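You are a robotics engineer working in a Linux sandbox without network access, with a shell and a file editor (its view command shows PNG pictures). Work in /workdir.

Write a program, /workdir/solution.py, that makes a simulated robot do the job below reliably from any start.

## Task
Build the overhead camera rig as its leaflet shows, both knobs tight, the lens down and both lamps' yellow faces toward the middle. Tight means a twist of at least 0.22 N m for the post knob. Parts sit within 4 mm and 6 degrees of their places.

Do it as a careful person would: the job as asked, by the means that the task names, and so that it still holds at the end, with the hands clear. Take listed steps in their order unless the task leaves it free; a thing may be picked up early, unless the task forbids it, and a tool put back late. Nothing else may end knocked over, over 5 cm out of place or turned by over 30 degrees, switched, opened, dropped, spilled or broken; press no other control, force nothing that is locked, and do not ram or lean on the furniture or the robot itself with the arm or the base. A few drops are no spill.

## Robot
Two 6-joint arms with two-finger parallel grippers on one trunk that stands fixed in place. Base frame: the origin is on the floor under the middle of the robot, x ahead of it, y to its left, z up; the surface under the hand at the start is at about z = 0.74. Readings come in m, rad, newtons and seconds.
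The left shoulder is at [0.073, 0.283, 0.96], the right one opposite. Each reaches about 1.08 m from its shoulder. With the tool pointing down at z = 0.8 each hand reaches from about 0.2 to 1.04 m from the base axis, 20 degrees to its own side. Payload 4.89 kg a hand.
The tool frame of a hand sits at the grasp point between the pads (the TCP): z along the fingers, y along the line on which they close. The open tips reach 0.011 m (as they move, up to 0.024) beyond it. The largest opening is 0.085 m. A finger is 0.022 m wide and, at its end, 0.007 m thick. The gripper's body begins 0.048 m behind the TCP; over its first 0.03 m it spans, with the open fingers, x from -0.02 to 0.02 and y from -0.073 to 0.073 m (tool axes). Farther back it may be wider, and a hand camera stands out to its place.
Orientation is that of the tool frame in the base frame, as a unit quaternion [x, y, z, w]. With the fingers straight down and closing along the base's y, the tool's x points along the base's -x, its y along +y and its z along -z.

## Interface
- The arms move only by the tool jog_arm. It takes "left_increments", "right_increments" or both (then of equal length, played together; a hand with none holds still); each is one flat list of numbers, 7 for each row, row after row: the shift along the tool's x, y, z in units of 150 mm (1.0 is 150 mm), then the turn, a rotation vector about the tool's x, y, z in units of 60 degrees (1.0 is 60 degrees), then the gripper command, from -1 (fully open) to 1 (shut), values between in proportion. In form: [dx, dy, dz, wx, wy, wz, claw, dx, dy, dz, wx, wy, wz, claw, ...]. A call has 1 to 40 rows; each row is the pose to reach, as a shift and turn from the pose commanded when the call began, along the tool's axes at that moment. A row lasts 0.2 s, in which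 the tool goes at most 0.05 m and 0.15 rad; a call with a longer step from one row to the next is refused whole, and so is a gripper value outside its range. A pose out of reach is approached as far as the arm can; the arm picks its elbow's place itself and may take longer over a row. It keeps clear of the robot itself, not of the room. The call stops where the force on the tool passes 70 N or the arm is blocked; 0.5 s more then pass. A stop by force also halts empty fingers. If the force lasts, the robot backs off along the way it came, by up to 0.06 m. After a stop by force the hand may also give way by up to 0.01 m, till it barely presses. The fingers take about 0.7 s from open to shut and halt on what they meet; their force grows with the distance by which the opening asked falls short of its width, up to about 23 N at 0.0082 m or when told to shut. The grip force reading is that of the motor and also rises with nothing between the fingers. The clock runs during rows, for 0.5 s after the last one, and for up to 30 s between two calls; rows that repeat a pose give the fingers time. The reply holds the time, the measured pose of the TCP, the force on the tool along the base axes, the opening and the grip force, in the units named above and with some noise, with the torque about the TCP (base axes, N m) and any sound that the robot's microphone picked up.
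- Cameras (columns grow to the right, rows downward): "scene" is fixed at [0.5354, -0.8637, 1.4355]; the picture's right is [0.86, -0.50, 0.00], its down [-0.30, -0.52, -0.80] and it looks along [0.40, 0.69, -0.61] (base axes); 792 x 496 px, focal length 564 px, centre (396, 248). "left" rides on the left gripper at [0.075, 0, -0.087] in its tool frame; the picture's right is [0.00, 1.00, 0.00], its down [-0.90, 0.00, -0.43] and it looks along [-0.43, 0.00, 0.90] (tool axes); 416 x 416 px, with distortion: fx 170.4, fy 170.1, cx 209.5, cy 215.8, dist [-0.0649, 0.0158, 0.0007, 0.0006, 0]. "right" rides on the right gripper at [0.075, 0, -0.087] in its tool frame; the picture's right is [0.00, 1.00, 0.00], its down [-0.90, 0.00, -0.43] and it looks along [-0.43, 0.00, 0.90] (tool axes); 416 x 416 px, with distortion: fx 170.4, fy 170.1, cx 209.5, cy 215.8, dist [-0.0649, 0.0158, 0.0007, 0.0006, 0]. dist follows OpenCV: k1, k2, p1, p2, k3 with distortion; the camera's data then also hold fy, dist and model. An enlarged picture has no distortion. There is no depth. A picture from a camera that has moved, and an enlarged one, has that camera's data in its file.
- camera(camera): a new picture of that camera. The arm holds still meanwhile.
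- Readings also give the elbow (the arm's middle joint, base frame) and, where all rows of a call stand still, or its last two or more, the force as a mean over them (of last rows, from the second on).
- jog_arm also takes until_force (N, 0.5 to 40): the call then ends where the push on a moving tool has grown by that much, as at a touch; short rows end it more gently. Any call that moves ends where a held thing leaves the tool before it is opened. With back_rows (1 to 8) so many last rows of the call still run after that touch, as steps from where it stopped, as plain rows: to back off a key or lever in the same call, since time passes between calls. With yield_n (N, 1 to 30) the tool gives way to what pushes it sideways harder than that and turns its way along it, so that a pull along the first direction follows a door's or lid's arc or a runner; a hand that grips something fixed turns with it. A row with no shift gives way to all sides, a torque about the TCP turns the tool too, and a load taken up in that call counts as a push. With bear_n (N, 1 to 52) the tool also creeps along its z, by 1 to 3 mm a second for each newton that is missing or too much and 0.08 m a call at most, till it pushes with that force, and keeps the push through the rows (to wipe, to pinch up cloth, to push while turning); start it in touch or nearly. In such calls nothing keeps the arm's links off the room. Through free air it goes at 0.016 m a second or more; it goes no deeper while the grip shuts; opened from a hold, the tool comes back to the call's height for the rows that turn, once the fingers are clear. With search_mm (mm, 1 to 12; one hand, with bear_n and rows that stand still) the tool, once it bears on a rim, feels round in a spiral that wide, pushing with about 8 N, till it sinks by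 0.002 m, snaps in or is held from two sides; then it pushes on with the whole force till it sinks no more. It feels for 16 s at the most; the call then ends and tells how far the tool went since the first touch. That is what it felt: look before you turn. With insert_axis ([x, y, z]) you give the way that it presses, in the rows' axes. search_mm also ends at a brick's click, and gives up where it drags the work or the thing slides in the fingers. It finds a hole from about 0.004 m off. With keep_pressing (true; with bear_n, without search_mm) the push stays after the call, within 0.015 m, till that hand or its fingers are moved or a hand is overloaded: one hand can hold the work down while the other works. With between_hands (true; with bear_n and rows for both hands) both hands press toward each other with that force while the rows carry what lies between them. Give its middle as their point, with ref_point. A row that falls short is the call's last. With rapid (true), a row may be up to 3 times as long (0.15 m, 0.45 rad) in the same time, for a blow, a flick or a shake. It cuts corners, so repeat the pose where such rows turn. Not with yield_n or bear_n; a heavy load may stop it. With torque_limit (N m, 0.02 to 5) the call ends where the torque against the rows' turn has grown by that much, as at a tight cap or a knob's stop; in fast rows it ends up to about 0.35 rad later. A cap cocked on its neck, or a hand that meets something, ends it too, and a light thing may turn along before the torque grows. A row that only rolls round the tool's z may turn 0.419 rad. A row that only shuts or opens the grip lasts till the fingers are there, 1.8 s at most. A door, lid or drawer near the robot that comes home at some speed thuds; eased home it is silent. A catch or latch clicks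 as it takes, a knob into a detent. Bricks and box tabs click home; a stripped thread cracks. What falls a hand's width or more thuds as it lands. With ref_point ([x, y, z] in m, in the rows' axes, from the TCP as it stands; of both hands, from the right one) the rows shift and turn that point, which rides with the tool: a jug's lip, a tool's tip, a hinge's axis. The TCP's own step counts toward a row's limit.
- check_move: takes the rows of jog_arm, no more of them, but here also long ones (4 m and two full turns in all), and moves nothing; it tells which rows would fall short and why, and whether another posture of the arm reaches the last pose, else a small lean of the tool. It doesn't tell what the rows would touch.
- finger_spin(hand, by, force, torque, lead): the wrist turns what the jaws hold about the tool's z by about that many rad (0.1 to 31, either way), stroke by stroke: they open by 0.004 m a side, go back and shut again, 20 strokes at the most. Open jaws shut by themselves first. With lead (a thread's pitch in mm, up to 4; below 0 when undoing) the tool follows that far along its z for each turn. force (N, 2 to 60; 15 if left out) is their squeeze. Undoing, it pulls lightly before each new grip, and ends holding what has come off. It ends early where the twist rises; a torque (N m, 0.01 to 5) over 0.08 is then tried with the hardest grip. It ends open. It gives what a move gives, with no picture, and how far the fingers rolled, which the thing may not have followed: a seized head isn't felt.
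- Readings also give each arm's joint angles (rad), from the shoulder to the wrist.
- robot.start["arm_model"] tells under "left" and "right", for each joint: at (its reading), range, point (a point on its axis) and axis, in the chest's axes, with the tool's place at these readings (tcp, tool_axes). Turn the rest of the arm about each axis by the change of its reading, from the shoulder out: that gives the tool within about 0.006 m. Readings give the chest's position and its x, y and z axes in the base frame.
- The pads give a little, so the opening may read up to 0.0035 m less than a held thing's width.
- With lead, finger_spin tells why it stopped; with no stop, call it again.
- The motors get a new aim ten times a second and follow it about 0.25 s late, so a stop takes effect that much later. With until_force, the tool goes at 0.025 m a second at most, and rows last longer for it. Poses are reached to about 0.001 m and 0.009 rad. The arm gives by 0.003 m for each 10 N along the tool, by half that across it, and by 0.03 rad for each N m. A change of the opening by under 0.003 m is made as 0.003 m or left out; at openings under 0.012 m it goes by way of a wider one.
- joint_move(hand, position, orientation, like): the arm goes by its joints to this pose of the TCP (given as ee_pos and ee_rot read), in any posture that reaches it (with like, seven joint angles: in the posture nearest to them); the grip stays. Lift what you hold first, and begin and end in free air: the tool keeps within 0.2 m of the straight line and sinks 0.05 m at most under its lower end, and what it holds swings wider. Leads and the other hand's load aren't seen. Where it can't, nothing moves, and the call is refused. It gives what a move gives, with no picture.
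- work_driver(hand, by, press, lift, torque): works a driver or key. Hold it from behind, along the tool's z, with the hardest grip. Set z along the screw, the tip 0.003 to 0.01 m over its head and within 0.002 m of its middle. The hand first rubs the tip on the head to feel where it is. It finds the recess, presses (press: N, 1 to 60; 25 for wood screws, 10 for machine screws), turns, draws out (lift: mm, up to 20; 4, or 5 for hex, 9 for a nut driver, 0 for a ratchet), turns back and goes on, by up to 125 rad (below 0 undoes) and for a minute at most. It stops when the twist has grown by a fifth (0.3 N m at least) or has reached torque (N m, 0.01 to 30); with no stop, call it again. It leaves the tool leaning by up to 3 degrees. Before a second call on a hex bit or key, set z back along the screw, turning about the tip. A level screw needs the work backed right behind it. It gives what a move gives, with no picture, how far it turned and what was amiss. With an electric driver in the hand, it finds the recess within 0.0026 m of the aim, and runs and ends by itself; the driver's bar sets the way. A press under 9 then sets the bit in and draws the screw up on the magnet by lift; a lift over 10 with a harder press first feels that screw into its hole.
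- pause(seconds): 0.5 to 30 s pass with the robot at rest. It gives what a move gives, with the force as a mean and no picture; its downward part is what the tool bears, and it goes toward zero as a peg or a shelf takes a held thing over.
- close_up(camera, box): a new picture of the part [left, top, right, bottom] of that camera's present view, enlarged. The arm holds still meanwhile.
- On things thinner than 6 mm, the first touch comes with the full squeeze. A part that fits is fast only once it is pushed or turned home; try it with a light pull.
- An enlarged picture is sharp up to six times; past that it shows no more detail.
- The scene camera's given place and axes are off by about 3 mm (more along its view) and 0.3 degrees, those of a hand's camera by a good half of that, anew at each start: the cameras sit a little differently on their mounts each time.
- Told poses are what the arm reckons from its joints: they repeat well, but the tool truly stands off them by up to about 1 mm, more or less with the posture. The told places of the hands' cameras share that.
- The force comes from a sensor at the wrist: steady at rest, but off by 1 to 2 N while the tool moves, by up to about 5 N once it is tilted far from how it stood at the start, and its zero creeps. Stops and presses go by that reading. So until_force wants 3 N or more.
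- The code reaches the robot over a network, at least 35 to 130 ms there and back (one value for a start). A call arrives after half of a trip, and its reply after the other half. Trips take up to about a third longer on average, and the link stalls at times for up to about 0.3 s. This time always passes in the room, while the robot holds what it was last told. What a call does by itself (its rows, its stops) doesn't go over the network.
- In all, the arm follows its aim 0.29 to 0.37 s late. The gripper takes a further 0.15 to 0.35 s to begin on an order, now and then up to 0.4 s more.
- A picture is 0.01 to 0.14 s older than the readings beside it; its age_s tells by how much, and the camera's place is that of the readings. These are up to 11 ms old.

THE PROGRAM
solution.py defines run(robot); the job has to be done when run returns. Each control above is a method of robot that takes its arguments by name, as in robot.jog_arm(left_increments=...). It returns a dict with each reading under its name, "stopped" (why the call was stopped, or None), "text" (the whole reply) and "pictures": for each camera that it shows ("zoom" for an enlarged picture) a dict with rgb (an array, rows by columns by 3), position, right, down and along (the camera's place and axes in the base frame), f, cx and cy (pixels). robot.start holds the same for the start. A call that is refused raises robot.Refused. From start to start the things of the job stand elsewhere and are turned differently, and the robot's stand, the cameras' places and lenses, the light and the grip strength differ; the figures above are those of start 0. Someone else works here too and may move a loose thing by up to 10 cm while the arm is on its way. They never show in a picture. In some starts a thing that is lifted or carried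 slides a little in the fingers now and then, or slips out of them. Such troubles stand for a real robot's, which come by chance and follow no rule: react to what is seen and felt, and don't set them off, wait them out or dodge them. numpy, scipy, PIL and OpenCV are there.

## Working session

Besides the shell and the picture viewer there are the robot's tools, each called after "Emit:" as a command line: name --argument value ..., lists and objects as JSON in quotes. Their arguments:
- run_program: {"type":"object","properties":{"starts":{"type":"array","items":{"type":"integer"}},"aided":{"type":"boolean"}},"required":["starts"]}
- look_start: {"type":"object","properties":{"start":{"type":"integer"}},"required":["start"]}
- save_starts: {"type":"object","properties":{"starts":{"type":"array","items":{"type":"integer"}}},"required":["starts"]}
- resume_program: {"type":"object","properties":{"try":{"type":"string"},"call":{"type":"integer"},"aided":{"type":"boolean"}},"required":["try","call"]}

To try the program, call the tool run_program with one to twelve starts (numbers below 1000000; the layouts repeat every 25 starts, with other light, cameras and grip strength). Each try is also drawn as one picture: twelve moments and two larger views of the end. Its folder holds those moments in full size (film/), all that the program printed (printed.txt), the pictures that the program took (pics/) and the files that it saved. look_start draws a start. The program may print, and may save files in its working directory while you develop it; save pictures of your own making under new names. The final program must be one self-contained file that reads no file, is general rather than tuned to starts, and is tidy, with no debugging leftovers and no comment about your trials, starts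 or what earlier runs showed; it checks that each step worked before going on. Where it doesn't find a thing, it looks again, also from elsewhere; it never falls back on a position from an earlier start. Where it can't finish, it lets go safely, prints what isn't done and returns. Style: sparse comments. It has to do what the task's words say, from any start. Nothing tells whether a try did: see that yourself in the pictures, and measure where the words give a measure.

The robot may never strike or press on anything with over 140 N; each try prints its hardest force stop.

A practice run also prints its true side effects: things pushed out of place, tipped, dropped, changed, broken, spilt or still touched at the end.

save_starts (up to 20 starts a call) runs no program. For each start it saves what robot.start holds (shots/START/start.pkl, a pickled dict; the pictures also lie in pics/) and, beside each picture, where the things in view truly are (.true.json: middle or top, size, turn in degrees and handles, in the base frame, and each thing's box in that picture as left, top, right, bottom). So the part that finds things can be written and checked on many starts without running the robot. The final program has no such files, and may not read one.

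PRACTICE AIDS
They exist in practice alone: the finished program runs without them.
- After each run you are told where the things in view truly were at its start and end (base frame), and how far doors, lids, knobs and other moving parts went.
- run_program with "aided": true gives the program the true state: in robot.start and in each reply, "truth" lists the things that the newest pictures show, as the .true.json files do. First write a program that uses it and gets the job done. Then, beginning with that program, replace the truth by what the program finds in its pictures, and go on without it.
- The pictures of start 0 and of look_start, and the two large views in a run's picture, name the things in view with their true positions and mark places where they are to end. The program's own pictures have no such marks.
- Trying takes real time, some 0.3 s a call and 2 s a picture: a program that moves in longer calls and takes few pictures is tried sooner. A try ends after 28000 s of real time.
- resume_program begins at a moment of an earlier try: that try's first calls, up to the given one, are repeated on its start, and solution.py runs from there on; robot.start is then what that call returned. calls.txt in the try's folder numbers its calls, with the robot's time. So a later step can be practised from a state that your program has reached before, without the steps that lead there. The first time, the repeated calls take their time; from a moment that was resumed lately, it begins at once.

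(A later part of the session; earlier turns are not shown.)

```bash
cd /workdir && wc -l src/*.py && cat build.sh && cat src/10_geometry.py src/20_shape.py src/30_parts.py
```

```text
    93 src/10_geometry.py
   140 src/20_shape.py
   182 src/30_parts.py
   100 src/35_kinematics.py
   193 src/40_fit.py
   241 src/45_detect.py
   172 src/50_arm.py
   235 src/55_plan.py
   275 src/60_layout.py
   325 src/70_hands.py
   282 src/80_job.py
  2238 total
#!/bin/bash
# ./build.sh -> dev build with logging; ./build.sh final -> clean build
cd /workdir
if [ "$1" = final ]; then cat src/*.py | python3 tools_strip.py > solution.py; else cat src/*.py dev_tail.py $1 > solution.py; fi
python3 -m py_compile solution.py && wc -l solution.py
"""Builds the overhead camera rig in the order of its leaflet."""
import itertools
from dataclasses import dataclass, field
from functools import cached_property, lru_cache

import cv2
import numpy as np
from scipy import ndimage
from scipy.sparse.csgraph import dijkstra
from scipy.spatial import ConvexHull
from scipy.spatial.transform import Rotation

MM = 0.001
DEG = np.pi / 180
TABLE = 0.74
HANDS = ("left", "right")
X, Y, Z = np.eye(3)


# ---------------------------------------------------------------- geometry

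def rot(vector):
    return Rotation.from_rotvec(vector).as_matrix()


def rotvec(matrix):
    return Rotation.from_matrix(matrix).as_rotvec()


def pose(R=None, p=(0, 0, 0)):
    T = np.eye(4)
    if R is not None:
        T[:3, :3] = R
    T[:3, 3] = p
    return T


def flat(x, y, z=0.0, yaw=0.0):
    return pose(rot(Z * yaw), (x, y, z))


def inverse(T):
    out = np.zeros_like(T)
    out[..., :3, :3] = np.swapaxes(T[..., :3, :3], -1, -2)
    out[..., :3, 3] = -np.einsum("...ij,...j->...i", out[..., :3, :3], T[..., :3, 3])
    out[..., 3, 3] = 1
    return out


def trued(T):
    return pose(Rotation.from_matrix(T[:3, :3]).as_matrix(), T[:3, 3])


def apply(T, points):
    return np.asarray(points) @ np.swapaxes(T[..., :3, :3], -1, -2) + (T[:3, 3] if T.ndim == 2 else T[..., None, :3, 3])


def shifted(T, offset):
    out = np.array(T)
    out[..., :3, 3] += offset
    return out


def twist(six):
    six = np.asarray(six, float)
    out = np.broadcast_to(np.eye(4), six.shape[:-1] + (4, 4)).copy()
    out[..., :3, :3] = rot(six[..., 3:])
    out[..., :3, 3] = six[..., :3]
    return out


def untwist(T):
    return np.concatenate([T[..., :3, 3], rotvec(T[..., :3, :3])], axis=-1)


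def yaw_of(T):
    return np.arctan2(T[1, 0], T[0, 0])


def wrap(angle):
    return (angle + np.pi) % (2 * np.pi) - np.pi


def norm(v):
    return np.linalg.norm(v, axis=-1)


def unit(v):
    return v / np.maximum(norm(v), 1e-12)[..., None]


def angle_between(a, b):
    return np.arccos(np.clip(np.sum(unit(a) * unit(b), axis=-1), -1, 1))


# ---------------------------------------------------------------- shapes (made in mm, kept in m)

def circle(radius, z, x=0.0, y=0.0, n=40):
    a = np.arange(n) * 2 * np.pi / n
    return np.stack([x + radius * np.cos(a), y + radius * np.sin(a), np.full(n, float(z))], axis=1)


def rectangle(hx, hy, z, x=0.0, y=0.0):
    return np.array([[x + i * hx, y + j * hy, z] for i, j in ((1, 1), (-1, 1), (-1, -1), (1, -1))], float)


class Solid:
    def __init__(self, corners, rounded=False, turned=False):
        self.corners = np.asarray(corners, float) * MM
        self.rounded = rounded
        planes = ConvexHull(self.corners).equations
        self.planes = planes[np.unique(planes.round(5), axis=0, return_index=True)[1]]
        self.middle = (self.corners.min(0) + self.corners.max(0)) / 2
        self.half = self.corners.max(0) - self.middle
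        self.fillet = self.half[0] if turned else 0.0
        self.radius = norm(self.corners - self.middle).max()

    def distance(self, points):
        """Signed distance to the upright box or cylinder round the solid."""
        q = np.abs(points - self.middle) - self.half
        x, y, z = q[..., 0] + self.fillet, q[..., 1] + self.fillet, q[..., 2]
        side = np.hypot(np.maximum(x, 0), np.maximum(y, 0)) + np.minimum(np.maximum(x, y), 0) - self.fillet
        return np.hypot(np.maximum(side, 0), np.maximum(z, 0)) + np.minimum(np.maximum(side, z), 0)

    def balls(self):
        radius = min(self.half.min(), 8 * MM)
        axes = [np.linspace(-h, h, int(np.ceil(2 * h / (15 * MM) - 0.05)) + 1) if h > MM else [0.0]
                for h in self.half - radius]
        grid = np.array(list(itertools.product(*axes)))
        if self.fillet > radius:
            grid[:, :2] *= np.minimum(1, (self.fillet - radius) / np.maximum(norm(grid[:, :2]), 1e-9))[:, None]
        return np.hstack([grid + self.middle, np.full((len(grid), 1), radius)])

    def hides(self, eye, points, skin):
        rays = points - eye
        along = np.clip(rays @ (self.middle - eye) / np.sum(rays * rays, axis=1), 0, 1)
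        near = np.flatnonzero(norm(eye + along[:, None] * rays - self.middle) < self.radius + abs(skin))
        hidden = np.zeros(len(points), bool)
        if len(near):
            start = self.planes[:, :3] @ eye + self.planes[:, 3] + skin
            slope = rays[near] @ self.planes[:, :3].T
            slope[np.abs(slope) < 1e-9] = 1e-9
            t = -start / slope
            hidden[near] = np.where(slope < 0, t, 0).max(1) < np.where(slope > 0, t, 1).min(1).clip(max=1)
        return hidden


class Shape:
    """Convex solids, which hide and collide, and the sharp or painted edges that pictures show."""

    def __init__(self):
        self.solids = []
        self.points = np.zeros((0, 3))
        self.tangents = np.zeros((0, 3))
        self.facings = np.zeros((0, 3))

    def line(self, corners, closed=True, step=1.2, facing=0):
        """Adds an edge; with facing it shows only from its right (1) or its left (-1)."""
        corners = np.asarray(corners, float)
        if closed:
            corners = np.vstack([corners, corners[:1]])
        run = np.concatenate([[0], np.cumsum(norm(np.diff(corners, axis=0)))])
        count = max(2, int(run[-1] / step))
        at = (np.arange(count) + 0.5) * run[-1] / count
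        k = np.searchsorted(run, at) - 1
        tangents = unit(corners[k + 1] - corners[k])
        self.points = np.vstack([self.points, (corners[k] + tangents * (at - run[k])[:, None]) * MM])
        self.tangents = np.vstack([self.tangents, tangents])
        self.facings = np.vstack([self.facings, facing * np.cross(tangents, Z)])
        return self

    def prism(self, *rings, edges=True):
        self.solids.append(Solid(np.vstack(rings)))
        if edges:
            for ring in rings:
                self.line(ring)
            for corners in zip(*rings):
                self.line(corners, closed=False)
        return self

    def box(self, hx, hy, z0, z1, x=0.0, y=0.0, edges=True):
        return self.prism(rectangle(hx, hy, z0, x, y), rectangle(hx, hy, z1, x, y), edges=edges)

    def soft_box(self, hx, hy, z0, z1, r):
        steps = np.linspace(0, np.pi / 2, 4)
        octant = np.unique(np.round([[np.cos(a) * np.cos(b), np.sin(a) * np.cos(b), np.sin(b)]
                                     for a in steps for b in steps], 6), axis=0)
        corner = octant * r + [hx - r, hy - r, (z1 - z0) / 2 - r]
        corners = np.vstack([corner * s for s in itertools.product((-1, 1), repeat=3)])
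        self.solids.append(Solid(corners + [0, 0, (z0 + z1) / 2], rounded=True))
        return self

    def lathe(self, profile, x=0.0, y=0.0, n=40):
        self.solids.append(Solid(np.vstack([circle(r, z, x, y, n) for r, z in profile]), rounded=True, turned=True))
        return self

    def edges(self, eye):
        """Edge points and their tangents for an eye in the shape's frame, outlines included."""
        shown = np.sum((eye - self.points) * self.facings, axis=1) >= 0
        points, tangents = [self.points[shown]], [self.tangents[shown]]
        for solid in self.solids:
            if not solid.rounded:
                continue
            ahead = unit(solid.middle - eye)
            across = unit(np.cross(ahead, X if abs(ahead[0]) < 0.8 else Y))
            rays = solid.corners - eye
            seen = rays @ np.stack([across, np.cross(ahead, across)], axis=1) / (rays @ ahead)[:, None]
            hull = solid.corners[cv2.convexHull((seen * 1000).astype(np.float32), returnPoints=False)[:, 0]]
            outline = Shape().line(hull / MM)
            points.append(outline.points)
            tangents.append(outline.tangents)
        return np.vstack(points), np.vstack(tangents)

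    def hides(self, eye, points, skin=0.3 * MM):
        hidden = np.zeros(len(points), bool)
        for solid in self.solids:
            hidden |= solid.hides(eye, points, skin)
        return hidden

    def distance(self, points):
        return np.min([solid.distance(points) for solid in self.solids], axis=0)

    @cached_property
    def balls(self):
        return np.vstack([solid.balls() for solid in self.solids])

    @cached_property
    def bounds(self):
        return np.array([self.corners.min(0), self.corners.max(0)])

    @cached_property
    def corners(self):
        return np.vstack([self.points[::20]] + [solid.corners for solid in self.solids])


# ---------------------------------------------------------------- the parts (origin at the middle of the underside)

def base_shape():
    shape = Shape().soft_box(170, 70, 0, 12, 2.5)
    for radius, facing in ((29.3, -1), (32.8, 1)):
        shape.line(circle(radius, 14.5, 0, 20)).line(circle(radius, 12.1, 0, 20), facing=facing)
    for side in (-1, 1):
        shape.box(15.4, 15.4, 12, 40, side * 150, 20).line(rectangle(10.4, 10.4, 40, side * 150, 20))
        shape.prism(*[rectangle(half, half, z, side * 105, -35) for half, z in ((6, 12), (6, 25), (4, 28))])
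    return shape


def bar_shape():
    shape = Shape().box(168, 25, 0, 10).line(circle(18.5, 10))
    shape.lathe([(5, 10), (5, 26), (3.8, 28)], 100, n=16).line(circle(3.8, 28, 100))
    for side in (-1, 1):
        shape.line(circle(5, 10, side * 150))
        shape.lathe([(3, 10), (3, 20), (1.8, 22)], side * 62, n=16).line(circle(1.8, 22, side * 62))
    return shape


def lamp_shape():
    shape = Shape().soft_box(25, 13, 18, 82, 3).box(12.8, 12.8, 0, 18)
    for half, low, high in ((22, 51.4, 78.4), (20, 28.8, 42.4)):
        shape.line([[half, -13.3, low], [half, -13.3, high], [-half, -13.3, high], [-half, -13.3, low]])
    return shape


def post_shape():
    shape = Shape().prism(rectangle(7.2, 7.2, 0), rectangle(10, 10, 3), rectangle(10, 10, 170))
    return shape.lathe([(4, 170), (4, 190.5), (2.7, 192)], n=16)


def cradle_shape():
    shape = Shape().box(70, 25, 0, 8).line(circle(18.5, 8))
    for side in (-1, 1):
        shape.box(2.5, 25, 8, 20, side * 50.5).line(circle(3.7, 8, side * 62))
    return shape


def camera_shape():
    shape = Shape().soft_box(46.9, 27.9, 22.2, 52, 3.8).lathe([(17, 0), (17, 22.2)]).line(rectangle(30.7, 22.5, 52.4, -11.7))
    return shape.line(circle(8.3, 52.4, 33.6, -9.4)).line(circle(3.9, 52.4, 33.6, 15.3))


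def microphone_shape():
    shape = Shape().lathe([(13, 0), (13, 19.6)]).lathe([(9, 19.6), (9, 61.5), (7, 66)])
    return shape.line(circle(7, 66)).line(circle(9, 19.6))


def windscreen_shape():
    return Shape().lathe([(18, 0)] + [(18 * np.cos(a), 28 + 14.7 * np.sin(a)) for a in np.linspace(0, 1.45, 7)])


def dish_shape():
    shape = Shape().lathe([(27, 0), (35.5, 9.6), (40, 15.6), (41.7, 21.6), (43.8, 29.2), (41.6, 30.7)], n=48)
    return shape.line(circle(41.9, 31, n=60)).line(circle(44, 29.5, n=60))


def knob_shape():
    def star(z):
        ring = circle(1, z, n=60)
        ring[:, :2] *= 17.7 + 2.2 * np.cos(5 * np.arctan2(ring[:, 1:2], ring[:, :1]))
        return ring
    shape = Shape().lathe([(10, 0), (10, 13)]).line(star(13)).line(star(20.6))
    shape.solids.append(Solid(np.vstack([circle(17.7, 13), circle(17.7, 20.6)]), turned=True))
    return shape


@dataclass
class Pinch:
    """The pads close along the axis on the point; reaches list how far past it the tips may go."""
    point: tuple
    axis: tuple
    width: float
    reaches: tuple
    cost: float = 0.0
    angles: tuple = tuple(range(0, 360, 10))


ROUND = 24
UPRIGHT, OVER, ON_SIDE, ON_END = np.zeros(3), X * np.pi, X * np.pi / 2, Y * np.pi / 2
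RIM = (np.cos(16.2 * DEG), 0, -np.sin(16.2 * DEG))


@dataclass(eq=False)
class Kind:
    name: str
    count: int
    shape: Shape
    turns: int
    paint: tuple
    pinches: list
    depth: float = 0.0
    proud: float = 0.0
    gentle: bool = False
    feel: bool = True
    squash: float = np.inf
    play: tuple = (0.008, 0.008)
    rests: tuple = (UPRIGHT,)
    marks: tuple = ()
    zones: tuple = ()

    @cached_property
    def middle(self):
        return self.shape.bounds.mean(0)

    @cached_property
    def symmetries(self):
        return twist(np.outer(np.arange(self.turns) * 2 * np.pi / self.turns, [0, 0, 0, 0, 0, 1]))

    def resting(self, rest):
        """The pose on a level at height zero, with the middle over the origin."""
        T = pose(rot(rest))
        middle = apply(T, self.middle)
        return shifted(T, (-middle[0], -middle[1], -apply(T, self.shape.corners)[:, 2].min()))

    def rest_of(self, T):
        """The number of the rest that a pose is most like."""
        return np.argmax([((T @ self.symmetries)[:, 2, :3] @ rot(rest)[2]).max() for rest in self.rests])


def patch(xs, ys, zs):
    return np.array(list(itertools.product(xs, ys, zs))) * MM


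KINDS = {kind.name: kind for kind in (
    Kind("base", 1, base_shape(), 1, ("grey", "dark"), []),
    Kind("dish", 1, dish_shape(), ROUND, ("pale",), [Pinch((38.6, 0, 23.6), RIM, 6.2, (8, 4))],
         depth=3, proud=2, gentle=True, feel=False, play=(0.03, 0.03), rests=(UPRIGHT, OVER)),
    Kind("lamp", 2, lamp_shape(), 1, ("dark", "grey", "yellow"),
         [Pinch((0, 0, 62), Y, 26, (16, 8)), Pinch((0, 0, 62), X, 50, (16, 8, 3), 0.1)],
         depth=16, rests=(UPRIGHT, ON_SIDE, -ON_SIDE, ON_END, -ON_END, OVER),
         marks=(("yellow", patch(range(-15, 16, 5), [-13.5], [33, 36, 39])),)),
    Kind("hood", 2, Shape().box(28.8, 16.8, 0, 32.7).line(rectangle(25.6, 13.6, 0)), 2, ("pale",),
         [Pinch((0, 0, 21), Y, 33.6, (10, 5)), Pinch((0, 0, 21), X, 57.6, (10, 5), 0.2)],
         depth=30, feel=False, rests=(UPRIGHT, ON_SIDE, ON_END, OVER)),
    Kind("post", 2, post_shape(), 4, ("pale",),
         [Pinch((0, 0, z), Y, 20, (7, 4, 1), abs(z - 100) / 100) for z in (85, 105, 125, 145)]
         + [Pinch((0, 0, z), Y, 20, (5, -3), 1.5, (70, 90, 110, 250, 270, 290)) for z in (15, 40, 65, 90, 125, 160)],
         depth=28, rests=(ON_END,),
         marks=(("pale", patch([-10.2], [-5, 0, 5], [7, 15, 158, 166])),
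                ("wood", np.vstack([patch([-8], [-9, 9], [178, 183, 188]), patch([0], [-4, 4], [-8, -12])])))),
    Kind("bar", 1, bar_shape(), 1, ("blue",),
         [Pinch((x, 0, 5), Y, 50, (2.5, 1, -0.5, -2, -3.5), abs(x) / 50) for x in (0, -25, 25)],
         depth=22, rests=(UPRIGHT,), marks=(("pale", patch([98, 100, 102], [-2, 0, 2], [28.2])),)),
    Kind("knob", 2, knob_shape(), 5, ("red",),
         [Pinch((0.3, 0, 17), X, 38.4, (9, 5)), Pinch((0, 0, 17), Y, 37.4, (9, 5, 3), 0.3),
          Pinch((0, 0, 6.2), Y, 37.4, (6.5, 5.5), 0.3, (-125, -120, -115, 115, 120, 125))],
         depth=12, proud=7, play=(0.02, 0.3), rests=(UPRIGHT, -Y * 53.5 * DEG, OVER)),
    Kind("cradle", 1, cradle_shape(), 2, ("red",),
         [Pinch((x, 0, 4), Y, 50, (2, 0.5, -1, -2.5, -4), abs(x) / 50) for x in (0, -25, 25)]
         + [Pinch((50.5, 0, 15), X, 5, (4, 2, 0), 2.0)],
         depth=12, rests=(UPRIGHT, OVER)),
    Kind("camera", 1, camera_shape(), 1, ("dark", "grey", "blue"),
         [Pinch((0, 0, 38), Y, 56, (10, 6, 0)), Pinch((-34, 0, 37.2), Z, 30.4, (4, 0), 0.5, tuple(range(-70, 71, 10)))],
         depth=26, rests=(UPRIGHT, Y * 38 * DEG, -Y * 38 * DEG, ON_END, -ON_END, OVER, ON_SIDE, -ON_SIDE),
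         marks=(("blue", patch([-36, -30, -24], [-15, 0, 15], [52.3])), ("pale", patch([31, 36], [-12, -7], [52.3])))),
    Kind("microphone", 1, microphone_shape(), ROUND, ("dark", "grey", "pale"), [Pinch((0, 0, 45), Y, 18, (14, 7, 4, 1))],
         depth=18, rests=(UPRIGHT, ON_END + Y * 0.066), marks=(("dark", circle(13.2, 8, n=12) * MM),),
         zones=((("dark", "grey"), 0, 18), (("pale",), 58, 66))),
    Kind("windscreen", 1, windscreen_shape(), ROUND, ("yellow",), [Pinch((0, 0, 20), Y, 36, (10, 6))],
         depth=26, gentle=True, feel=False, squash=3.3, rests=(UPRIGHT, ON_END)),
)}


@dataclass(eq=False)
class Part:
    kind: Kind
    T: np.ndarray
    score: float = 0.0
    askew: bool = False

    @property
    def body(self):
        return self.kind.shape, self.T

    @property
    def middle(self):
        return apply(self.T, self.kind.middle)
```

```bash
cd /workdir && cat src/40_fit.py src/45_detect.py
```

```text
# ---------------------------------------------------------------- pictures and edge fitting

class View:
    def __init__(self, picture, camera, T=None, blinds=()):
        self.camera = camera
        self.rgb = np.ascontiguousarray(picture["rgb"])
        axes = np.stack([picture["right"], picture["down"], picture["along"]], axis=1)
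        self.told = trued(pose(axes, picture["position"]))
        self.T = self.told if T is None else T
        self.f = np.array([picture["f"], picture.get("fy") or picture["f"]])
        self.centre = np.array([picture["cx"], picture["cy"]]) - 0.5
        self.dist = picture.get("dist")
        self.size = np.array(self.rgb.shape[1::-1])
        self.blinds = list(blinds)
        self.tool = None
        self.wood = None
        self.labels = None

    @property
    def eye(self):
        return self.T[:3, 3]

    def project(self, points):
        local = (points - self.eye) @ self.T[:3, :3]
        xy = np.clip(local[..., :2] / np.maximum(local[..., 2:], 1e-3), -2.5, 2.5)
        if self.dist is not None:
            k1, k2, p1, p2, k3 = self.dist
            x, y = xy[..., 0], xy[..., 1]
            r = x * x + y * y
            gain = 1 + r * (k1 + r * (k2 + r * k3))
            xy = np.stack([x * gain + 2 * p1 * x * y + p2 * (r + 2 * x * x),
                           y * gain + p1 * (r + 2 * y * y) + 2 * p2 * x * y], axis=-1)
        return xy * self.f + self.centre

    def inside(self, uv, margin=2):
        return np.all((uv >= margin) & (uv <= self.size - 1 - margin), axis=-1)

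    def hidden(self, points, bodies=()):
        out = np.zeros(len(points), bool)
        for shape, T in [*self.blinds, *bodies]:
            back = inverse(T)
            out |= shape.hides(apply(back, self.eye), apply(back, points), skin=-0.5 * MM)
        return out

    def mask(self, bodies, grow=0):
        out = np.zeros(self.size[::-1], np.uint8)
        for shape, T in bodies:
            for solid in shape.solids:
                corners = apply(T, solid.corners)
                if ((corners - self.eye) @ self.T[:3, 2]).max() > 0:
                    cv2.fillConvexPoly(out, cv2.convexHull(np.round(self.project(corners)).astype(np.int32)), 1)
        return (cv2.dilate(out, np.ones((2 * grow + 1, 2 * grow + 1), np.uint8)) if grow else out) > 0

    def smooth(self, blur):
        return cv2.GaussianBlur(self.rgb.astype(np.float32), (0, 0), blur)


@lru_cache(8)
def denoised(view):
    return view.smooth(0.6)


@lru_cache(8)
def slopes(view, blur):
    """The colour gradient's tensor, scaled so that a clear edge gives about one."""
    image = np.log(view.smooth(blur) + 25)
    gx, gy = (cv2.Sobel(image, cv2.CV_32F, *d, scale=blur / 8 / 0.12) for d in ((1, 0), (0, 1)))
    xx, xy, yy = (cv2.transform(product, np.ones((1, 3))) for product in (gx * gx, gx * gy, gy * gy))
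    return np.dstack([xx, xy, yy]) / (xx + yy + 1)[..., None]


def sample(image, uv):
    grid = np.asarray(uv, np.float32).reshape(-1, 2)
    padded = np.zeros((-(-len(grid) // 256) * 256, 2), np.float32)
    padded[:len(grid)] = grid
    out = cv2.remap(image, padded.reshape(-1, 256, 2), None, cv2.INTER_LINEAR, borderMode=cv2.BORDER_REPLICATE)
    return out.reshape(-1, *image.shape[2:])[:len(grid)].reshape(uv.shape[:-1] + image.shape[2:])


def visible_edges(shape, T, view, others=(), most=500):
    eye = apply(inverse(T), view.eye)
    points, tangents = shape.edges(eye)
    keep = view.inside(view.project(apply(T, points)), 4) & (norm(np.cross(tangents, unit(points - eye))) > 0.3)
    points, tangents = points[keep], tangents[keep]
    stride = 1 + len(points) // (2 * most)
    points, tangents = points[::stride], tangents[::stride]
    keep = ~shape.hides(eye, points) & ~view.hidden(apply(T, points), others)
    return points[keep], tangents[keep]


def project_edges(view, T, points, tangents):
    uv = view.project(apply(T, points))
    run = unit(view.project(apply(T, points + tangents * 0.2 * MM)) - uv)
    return uv, np.stack([-run[..., 1], run[..., 0]], axis=-1)


def edge_peaks(view, uv, normals, reach):
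    """Offsets along the normals at which the colour steps, and how clear each step is (0 to 1)."""
    offsets = np.arange(-reach - 2, reach + 3, dtype=float)
    lines = uv[:, None] + offsets[:, None] * normals[:, None]
    side = np.stack([normals[:, 1], -normals[:, 0]], axis=1)[:, None]
    profile = sum(sample(denoised(view), lines + side * s) for s in (-1.5, 0, 1.5)) / 3
    step = norm(profile[:, 2:] - profile[:, :-2])
    before, here, after = step[:, :-2], step[:, 1:-1], step[:, 2:]
    peak = (here >= before) & (here > after) & view.inside(lines[:, 2:-2], 1)
    where = offsets[2:-2] + 0.5 * (before - after) / np.minimum(before - 2 * here + after, -1e-6)
    contrast = np.maximum(here - 4, 0) / (profile[:, 2:-2].mean(2) + 40)
    return np.where(peak, where, 0), peak * contrast ** 2 / (contrast ** 2 + 0.13 ** 2)


def match_edges(view, uv, normals, spread):
    where, clear = edge_peaks(view, uv, normals, int(2.5 * spread) + 1)
    weight = clear * np.exp(-0.5 * (where / spread) ** 2)
    best = weight.argmax(1)[:, None]
    return np.take_along_axis(where, best, 1)[:, 0], np.take_along_axis(weight, best, 1)[:, 0]


def edge_jacobian(view, points, normals, frame):
    """Pixels along the normals for each small twist of the points in the given frame."""
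    uv = view.project(points)
    pull = np.stack([np.sum((view.project(points + d * 1e-5) - uv) * normals, axis=1) / 1e-5
                     for d in frame[:3, :3].T], axis=1)
    return np.hstack([pull, np.cross(apply(inverse(frame), points), pull)])


@dataclass
class Fit:
    T: np.ndarray
    score: float = 0.0
    count: int = 0
    sigma: np.ndarray = field(default_factory=lambda: np.ones(6))


def edge_votes(view, poses, points, tangents, blur):
    """For each pose, how many of the edge points lie on a like edge in the blurred picture."""
    if len(poses) > 300:
        return np.concatenate([edge_votes(view, half, points, tangents, blur) for half in np.array_split(poses, 2)])
    uv, n = project_edges(view, poses, points, tangents)
    t = sample(slopes(view, float(blur)), uv)
    lie = t[..., 0] * n[..., 0] ** 2 + 2 * t[..., 1] * n[..., 0] * n[..., 1] + t[..., 2] * n[..., 1] ** 2
    return np.sum(lie ** 2 / (t[..., 0] + t[..., 2] + 1e-6) * view.inside(uv), axis=1)


def scan_edges(shape, T, views, frame, spans, others=(), keep=3):
    """The poses on a grid of twists in the frame whose edges lie best on the pictures' edges."""
    size = norm(apply(inverse(frame) @ T, shape.corners)).max()
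    travel = np.asarray(spans) * np.repeat([1, size / 1.5], 3)
    step = next(s for s in np.arange(1.2, 30, 0.2) * MM if np.prod(2 * np.ceil(travel / s) + 1) < 2500)
    axes = [np.linspace(-span, span, 2 * int(np.ceil(way / step)) + 1) for span, way in zip(spans, travel)]
    grid = np.stack(np.meshgrid(*axes, indexing="ij"), axis=-1)
    poses = frame @ twist(grid.reshape(-1, 6)) @ inverse(frame) @ T
    total = np.zeros(len(poses))
    for view in views:
        points, tangents = visible_edges(shape, T, view, others, most=110)
        if len(points) >= 8:
            pixels = step * view.f[0] / norm(apply(T, points).mean(0) - view.eye)
            total += edge_votes(view, poses, points, tangents, np.clip(round(pixels * 0.6), 1, 6))
    cube = total.reshape(grid.shape[:-1])
    tops = np.flatnonzero(cube == ndimage.maximum_filter(cube, 3))
    tops = tops[np.argsort(-total[tops])[:keep]]
    return poses[tops[total[tops] >= 0.75 * total[tops[0]]]]


def refine_edges(shape, T, views, frame, sigmas, others=(), prior=None, spreads=(4, 3, 2, 1.5, 1.2, 1.0)):
    """Least squares on the edges; sigmas say how far each twist in the frame may stray from the prior pose."""
    prior = T if prior is None else prior
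    stiff = 1 / np.asarray(sigmas, float) ** 2
    normal, score, count = np.diag(stiff), 0.0, 0
    for turn, spread in enumerate(spreads):
        if turn % 2 == 0:
            edges = [visible_edges(shape, T, view, others) for view in views]
        normal = np.diag(stiff)
        push = -stiff * untwist(inverse(frame) @ T @ inverse(prior) @ frame)
        score, count = 0.0, 0
        for view, (points, tangents) in zip(views, edges):
            if len(points) < 4:
                continue
            uv, normals = project_edges(view, T, points, tangents)
            offset, weight = match_edges(view, uv, normals, spread)
            J = edge_jacobian(view, apply(T, points), normals, frame)
            normal += 0.25 * J.T @ (J * weight[:, None])
            push += 0.25 * J.T @ (offset * weight)
            score, count = score + weight.sum(), count + len(weight)
        T = trued(frame @ twist(np.linalg.solve(normal, push)) @ inverse(frame) @ T)
    return Fit(T, score / max(count, 1), count, np.sqrt(np.diag(np.linalg.inv(normal))))


def fit_edges(shape, T, views, frame, spans, sigmas, others=()):
    starts = [T, *scan_edges(shape, T, views, frame, spans, others)]
    return max((refine_edges(shape, start, views, frame, sigmas, others, T) for start in starts),
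               key=lambda fit: fit.score)


# ---------------------------------------------------------------- finding parts by colour and outline

COLOURS = ("wood", "red", "yellow", "blue", "pale", "grey", "dark")
CELL = 4 * MM
LEVELS = np.array([4, 10, 17, 25, 35, 48, 63, 76]) * MM
AREA = np.array([[0.54, -0.76], [1.34, 0.68]])
EASIEST_FIRST = ("base", "bar", "camera", "dish", "cradle", "knob", "windscreen", "hood", "post", "lamp", "microphone")


def tones(view):
    light = np.log(view.smooth(0.8) + 8)
    return np.dstack([light[..., 0] - light[..., 1], light[..., 1] - light[..., 2], light[..., 1]])


def wood_tone(views):
    """The commonest warm hue in the pictures, with its usual brightness."""
    pixels = np.vstack([tones(view)[::4, ::4].reshape(-1, 3) for view in views])
    pixels = pixels[(pixels[:, 0] + pixels[:, 1] > 0.38) & (pixels[:, 2] > 3.8)]
    for spread in (0.2, 0.1, 0.05):
        pixels = pixels[norm(pixels[:, :2] - np.median(pixels[:, :2], axis=0)) < spread]
    return np.median(pixels, axis=0)


def colours(view):
    if view.labels is None:
        red, yellow, light = np.moveaxis(tones(view) - view.wood, 2, 0)
        wood = (np.abs(red) < 0.08) & (np.abs(yellow) < 0.11) & (light > -0.9) & (light < 0.45)
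        tests = [wood, red > 0.35, yellow > 0.3, red < -0.38, light > -0.05, light > -0.62]
        view.labels = np.select(tests, range(len(tests)), len(tests)).astype(np.uint8)
    return view.labels


def painted(labels, paint):
    return np.array([name in paint for name in COLOURS])[labels]


def gather(view, image, points):
    """Which points lie in the picture, and the image's values there."""
    uv = np.vstack([np.round(view.project(some)).astype(np.int16) for some in np.array_split(points, 1 + len(points) // 30000)])
    inside = np.flatnonzero(view.inside(uv, 0)).astype(np.int32)
    return inside, image[uv[inside, 1], uv[inside, 0]]


class Volume:
    """For cells just above the table: what each picture shows there."""

    def __init__(self, views, table):
        self.axes = [np.arange(low, high, CELL) for low, high in AREA.T]
        cells = np.stack(np.meshgrid(*self.axes, TABLE + LEVELS, indexing="ij"), axis=-1, dtype=np.float32)
        self.on_table = table.covers(cells[:, :, 0], 5 * MM)
        self.size = cells.shape[:3]
        self.views = views
        self.pixels = [gather(view, np.arange(view.size.prod(), dtype=np.int32).reshape(view.size[::-1]),
                              cells.reshape(-1, 3)) for view in views]
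        self.share = None

    def count(self, known):
        """The share of the pictures that show each colour in a cell, where no known part is in the way."""
        votes = np.zeros((len(COLOURS) + 1, np.prod(self.size)), np.uint8)
        for view, (inside, pixel) in zip(self.views, self.pixels):
            labels = np.where(view.mask(view.blinds + [part.body for part in known], 2), len(COLOURS), colours(view))
            votes[labels.ravel()[pixel], inside] += 1
        seen = votes[:-1].sum(0, np.float32)
        self.share = (votes[:-1] / np.maximum(seen, 1.5)).reshape(-1, *self.size)
        self.share[0][seen.reshape(self.size) == 0] = 0.2

    def mean(self, cube, probes, yaw, spots):
        offset = np.round(apply(flat(0, 0, 0, yaw), probes)[:, :2] / CELL).astype(int)
        i, j = (np.clip(spots[:, None, k] + offset[:, k], 0, self.size[k] - 1) for k in (0, 1))
        return cube[i, j, np.searchsorted(LEVELS, probes[:, 2] - 1e-6)].mean(1)

    def propose(self, kind, rest, most):
        """Poses at which the part's colours fill its body and the table shows round it."""
        T = kind.resting(rest)
        reach = np.abs(apply(T, kind.shape.corners)[:, :2]).max(0) + 14 * MM
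        probes = np.stack(np.meshgrid(*[np.arange(-r, r, 2 * MM) for r in reach], LEVELS, indexing="ij"), axis=-1)
        local = apply(inverse(T), probes)
        gap = kind.shape.distance(local)
        under = np.minimum.accumulate(gap[..., ::-1], axis=2)[..., ::-1]
        shuffled = np.random.default_rng(0).permutation
        outer = shuffled(probes[(under > 7 * MM) & (under < 12 * MM)])[:60]
        zones = [(sum(self.share[COLOURS.index(name)] for name in paint),
                  shuffled(probes[(gap < -1.5 * MM) & (local[..., 2] > low * MM) & (local[..., 2] < high * MM)])[:60])
                 for paint, low, high in kind.zones or [(kind.paint, 0, 200)]]
        free = np.minimum(self.share[0] * 2.5, 1)
        near = ndimage.maximum_filter(zones[0][0].max(2), 13) > 0.5
        spots = np.argwhere(near & self.on_table)
        whole = 2 * np.pi if kind.zones else np.pi
        yaws = [0.0] if kind.turns > 4 and abs(T[2, 2]) > 0.9 else np.arange(0, whole, 9 * MM / norm(reach))
        best, turn = np.zeros((2, *self.size[:2]))
        for yaw in yaws:
            at = spots[self.mean(zones[0][0], zones[0][1][:8], yaw, spots) > 0.35]
            filled = np.prod([self.mean(*zone, yaw, at) for zone in zones], axis=0) ** (2 / len(zones))
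            score = filled * self.mean(free, outer, yaw, at)
            better = score > best[tuple(at.T)]
            best[tuple(at[better].T)], turn[tuple(at[better].T)] = score[better], yaw
        tops = np.argwhere((best == ndimage.maximum_filter(best, 9)) & (best > max(0.05, 0.3 * best.max())))
        tops = tops[np.argsort(-best[tuple(tops.T)])[:most]]
        return [flat(self.axes[0][i], self.axes[1][j], TABLE, turn[i, j]) @ T for i, j in tops]


def views_of(kind, T, views, most=6):
    """The pictures that show the most of a part."""
    points = apply(T, kind.shape.balls[:, :3])
    shown = [np.mean(view.inside(view.project(points), 6) & ~view.hidden(points))
             / norm(points.mean(0) - view.eye) for view in views]
    return [views[k] for k in np.argsort(shown)[::-1][:most] if shown[k] > 0.25 * max(shown)]


def colour_match(kind, T, views, others=()):
    """How well the part's paint fills its outline and ends there, and how well its marks show (-1 to 1)."""
    fill, rim, marks = np.zeros(2), np.zeros(2), np.zeros(2)
    for view in views:
        labels = colours(view)
        paint = painted(labels, kind.paint)
        shown = ~view.mask([*view.blinds, *others], 1)
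        grow = max(1, round(1.5 * MM * view.f[0] / norm(apply(T, kind.middle) - view.eye)))
        body = [(kind.shape, T)]
        inner, outer = view.mask(body) & shown, view.mask(body, 4 * grow) & ~view.mask(body, grow) & shown
        fill += np.sum(paint[inner] + 0.5 * (~paint[inner] & (labels[inner] > 0))), inner.sum()
        rim += np.sum((labels[outer] == 0) + 0.6 * (~paint[outer] & (labels[outer] > 0))), outer.sum()
        for colour, points in kind.marks:
            points = points[~kind.shape.hides(apply(inverse(T), view.eye), points, 0.0)]
            points = apply(T, points)
            label = gather(view, labels, points[~view.hidden(points, others)])[1]
            marks += np.sum(np.where(label == COLOURS.index(colour), 1, -1)), len(label)
    return fill[0] / (fill[1] + 1), rim[0] / (rim[1] + 1), marks[0] / (marks[1] + 6)


def fit_resting(kind, T, views, others=(), span=6 * MM, flips=True, rise=0.7 * MM, tilt=1e-4):
    """Fits a part that lies on a level, either way round where that makes a difference; the better one first."""
    extent = T[:3, :3] * (kind.shape.bounds[1] - kind.middle)
    long = extent[:2, np.argmax(norm(extent[:2].T))]
    frame = flat(*apply(T, kind.middle), np.arctan2(long[1], long[0]))
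    spun = kind.turns == ROUND and abs(T[2, 2]) > 0.9
    turn = 0 if spun else np.pi / 5 if kind.turns == 5 else min(1.5 * span / norm(long), 0.5)
    sigmas = [0.02, 0.02, rise, tilt, tilt, 1e-4 if spun else 0.5]
    starts = [T]
    if flips and (kind.turns == 1 or abs(T[2, 2]) < 0.9):
        starts.append(frame @ flat(0, 0, 0, np.pi) @ inverse(frame) @ T)
    found = []
    for start in starts:
        slim = kind.name in ("post", "bar")
        fit = fit_edges(kind.shape, start, views, frame, [0 if slim else span, span, 0, 0, 0, turn], sigmas, others)
        if slim:
            along = fit.T @ inverse(start) @ frame
            fit = fit_edges(kind.shape, fit.T, views, along, [span + 25 * MM, 0, 0, 0, 0, 0], sigmas, others)
        fill, rim, marks = colour_match(kind, fit.T, views, others)
        found.append(Part(kind, fit.T, fit.score * (fit.count > 20) * fill * rim * (1 + 0.3 * marks)))
    return sorted(found, key=lambda part: -part.score)


def overlap(a, b):
    return any(other.kind.shape.distance(apply(inverse(other.T) @ one.T, one.kind.shape.balls[:, :3])).min() < -2 * MM
               for one, other in ((a, b), (b, a)))


def detect(views, table, wanted, known, toppled=False):
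    """The best matches for a list of kinds, clear of the known parts and of each other."""
    volume = Volume(views, table)
    taken, missing = [], list(wanted)
    for least in (0.4, 0.22):
        for kind in [KINDS[name] for name in EASIEST_FIRST if KINDS[name] in missing]:
            volume.count(known + taken)
            others = [part.body for part in known + taken]
            guesses = []
            for rest in kind.rests if toppled else kind.rests[:1]:
                poses = [(T, views_of(kind, T, views)) for T in volume.propose(kind, rest, 8)]
                matches = [(np.prod(colour_match(kind, T, best, others)[:2]), T, best) for T, best in poses]
                guesses += sorted(matches, key=lambda guess: -guess[0])[:8 if rest is kind.rests[0] else 3]
            found = []
            for match, T, best in sorted(guesses, key=lambda guess: -guess[0]):
                sure = [part for part in found if part.score > 0.45]
                if match < 0.25 or (len(sure) >= missing.count(kind) and not toppled):
                    break
                if toppled or not any(overlap(Part(kind, T), other) for other in sure):
                    found.append(fit_resting(kind, T, best, others)[0])
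            for part in sorted(found, key=lambda part: -part.score):
                if kind in missing and part.score > least and not any(overlap(part, other) for other in known + taken):
                    taken.append(part)
                    missing.remove(kind)
    return taken


class Table:
    """The top's outline, and how far each place lies from the things on it that are no parts of the rig."""
    STEP = 10 * MM

    def __init__(self):
        axes = [np.arange(low, high, self.STEP) for low, high in AREA.T] + [TABLE + np.arange(0.005, 0.34, self.STEP)]
        self.cells = np.stack(np.meshgrid(*axes, indexing="ij"), axis=-1)
        self.gaps = np.ones(self.cells.shape[:3])
        self.front, self.back = AREA[:, 0]
        self.sides = None

    def map_outline(self, views):
        floor = self.cells[:, :, 0].reshape(-1, 3) * [1, 1, 0] + Z * TABLE
        wood, seen = np.zeros((2, len(floor)))
        for view in views:
            inside, label = gather(view, np.where(view.mask(view.blinds, 2), -1, colours(view).astype(int)), floor)
            wood[inside] += label == 0
            seen[inside] += label >= 0
        top = ndimage.binary_opening((wood > 0.7 * seen).reshape(self.cells.shape[:2]), np.ones((4, 4)))
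        corners = floor[top.ravel(), :2]
        self.sides = ConvexHull(corners).equations
        self.front, self.back = np.percentile(corners[:, 0], [0.5, 99.5]) + [-self.STEP, self.STEP]

    def inside(self, points):
        return self.STEP / 2 - (points[..., :2] @ self.sides[:, :2].T + self.sides[:, 2]).max(-1)

    def covers(self, points, margin=0.0):
        return self.inside(points) > margin

    def map_clutter(self, views, parts):
        points = self.cells.reshape(-1, 3)
        wood, other = np.zeros((2, len(points)))
        for view in views:
            masked = view.mask(view.blinds + [part.body for part in parts], 4)
            inside, label = gather(view, np.where(masked, -1, colours(view).astype(int)), points)
            wood[inside] += label == 0
            other[inside] += label > 0
        wood, other = wood.reshape(self.gaps.shape), other.reshape(self.gaps.shape)
        foot = (other[..., 0] >= 2) & (wood[..., 0] < 0.25 * other[..., 0]) & self.covers(self.cells[:, :, 0], self.STEP)
        foot = ndimage.binary_opening(foot, np.ones((2, 2)))
        solid = np.logical_and.accumulate(wood < 0.25 * other + 0.1, axis=2) & foot[..., None]
        solid[..., 8:] = ndimage.binary_opening(solid[..., 8:], np.ones((3, 3, 1)))
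        solid[..., :4] |= ndimage.binary_dilation(foot)[..., None]
        self.gaps = (ndimage.distance_transform_edt(~solid) - 0.7) * self.STEP if solid.any() else np.ones(solid.shape)

    def clutter(self, points):
        index = (points - self.cells[0, 0, 0]) / self.STEP
        above = np.maximum(points[..., 2] - self.cells[0, 0, -1, 2], 0)
        return ndimage.map_coordinates(self.gaps, np.moveaxis(index, -1, 0), order=1, mode="nearest") + above / 2

    def distance(self, points):
        """To the top, which may be thick, to the wall behind it and to the clutter."""
        ahead, above = self.front - points[..., 0], points[..., 2] - TABLE
        top = np.hypot(np.maximum(ahead, 0), np.maximum(above, 0)) + np.minimum(np.maximum(ahead, above), 0)
        return np.minimum(np.minimum(top, self.back - points[..., 0]), self.clutter(points))
```

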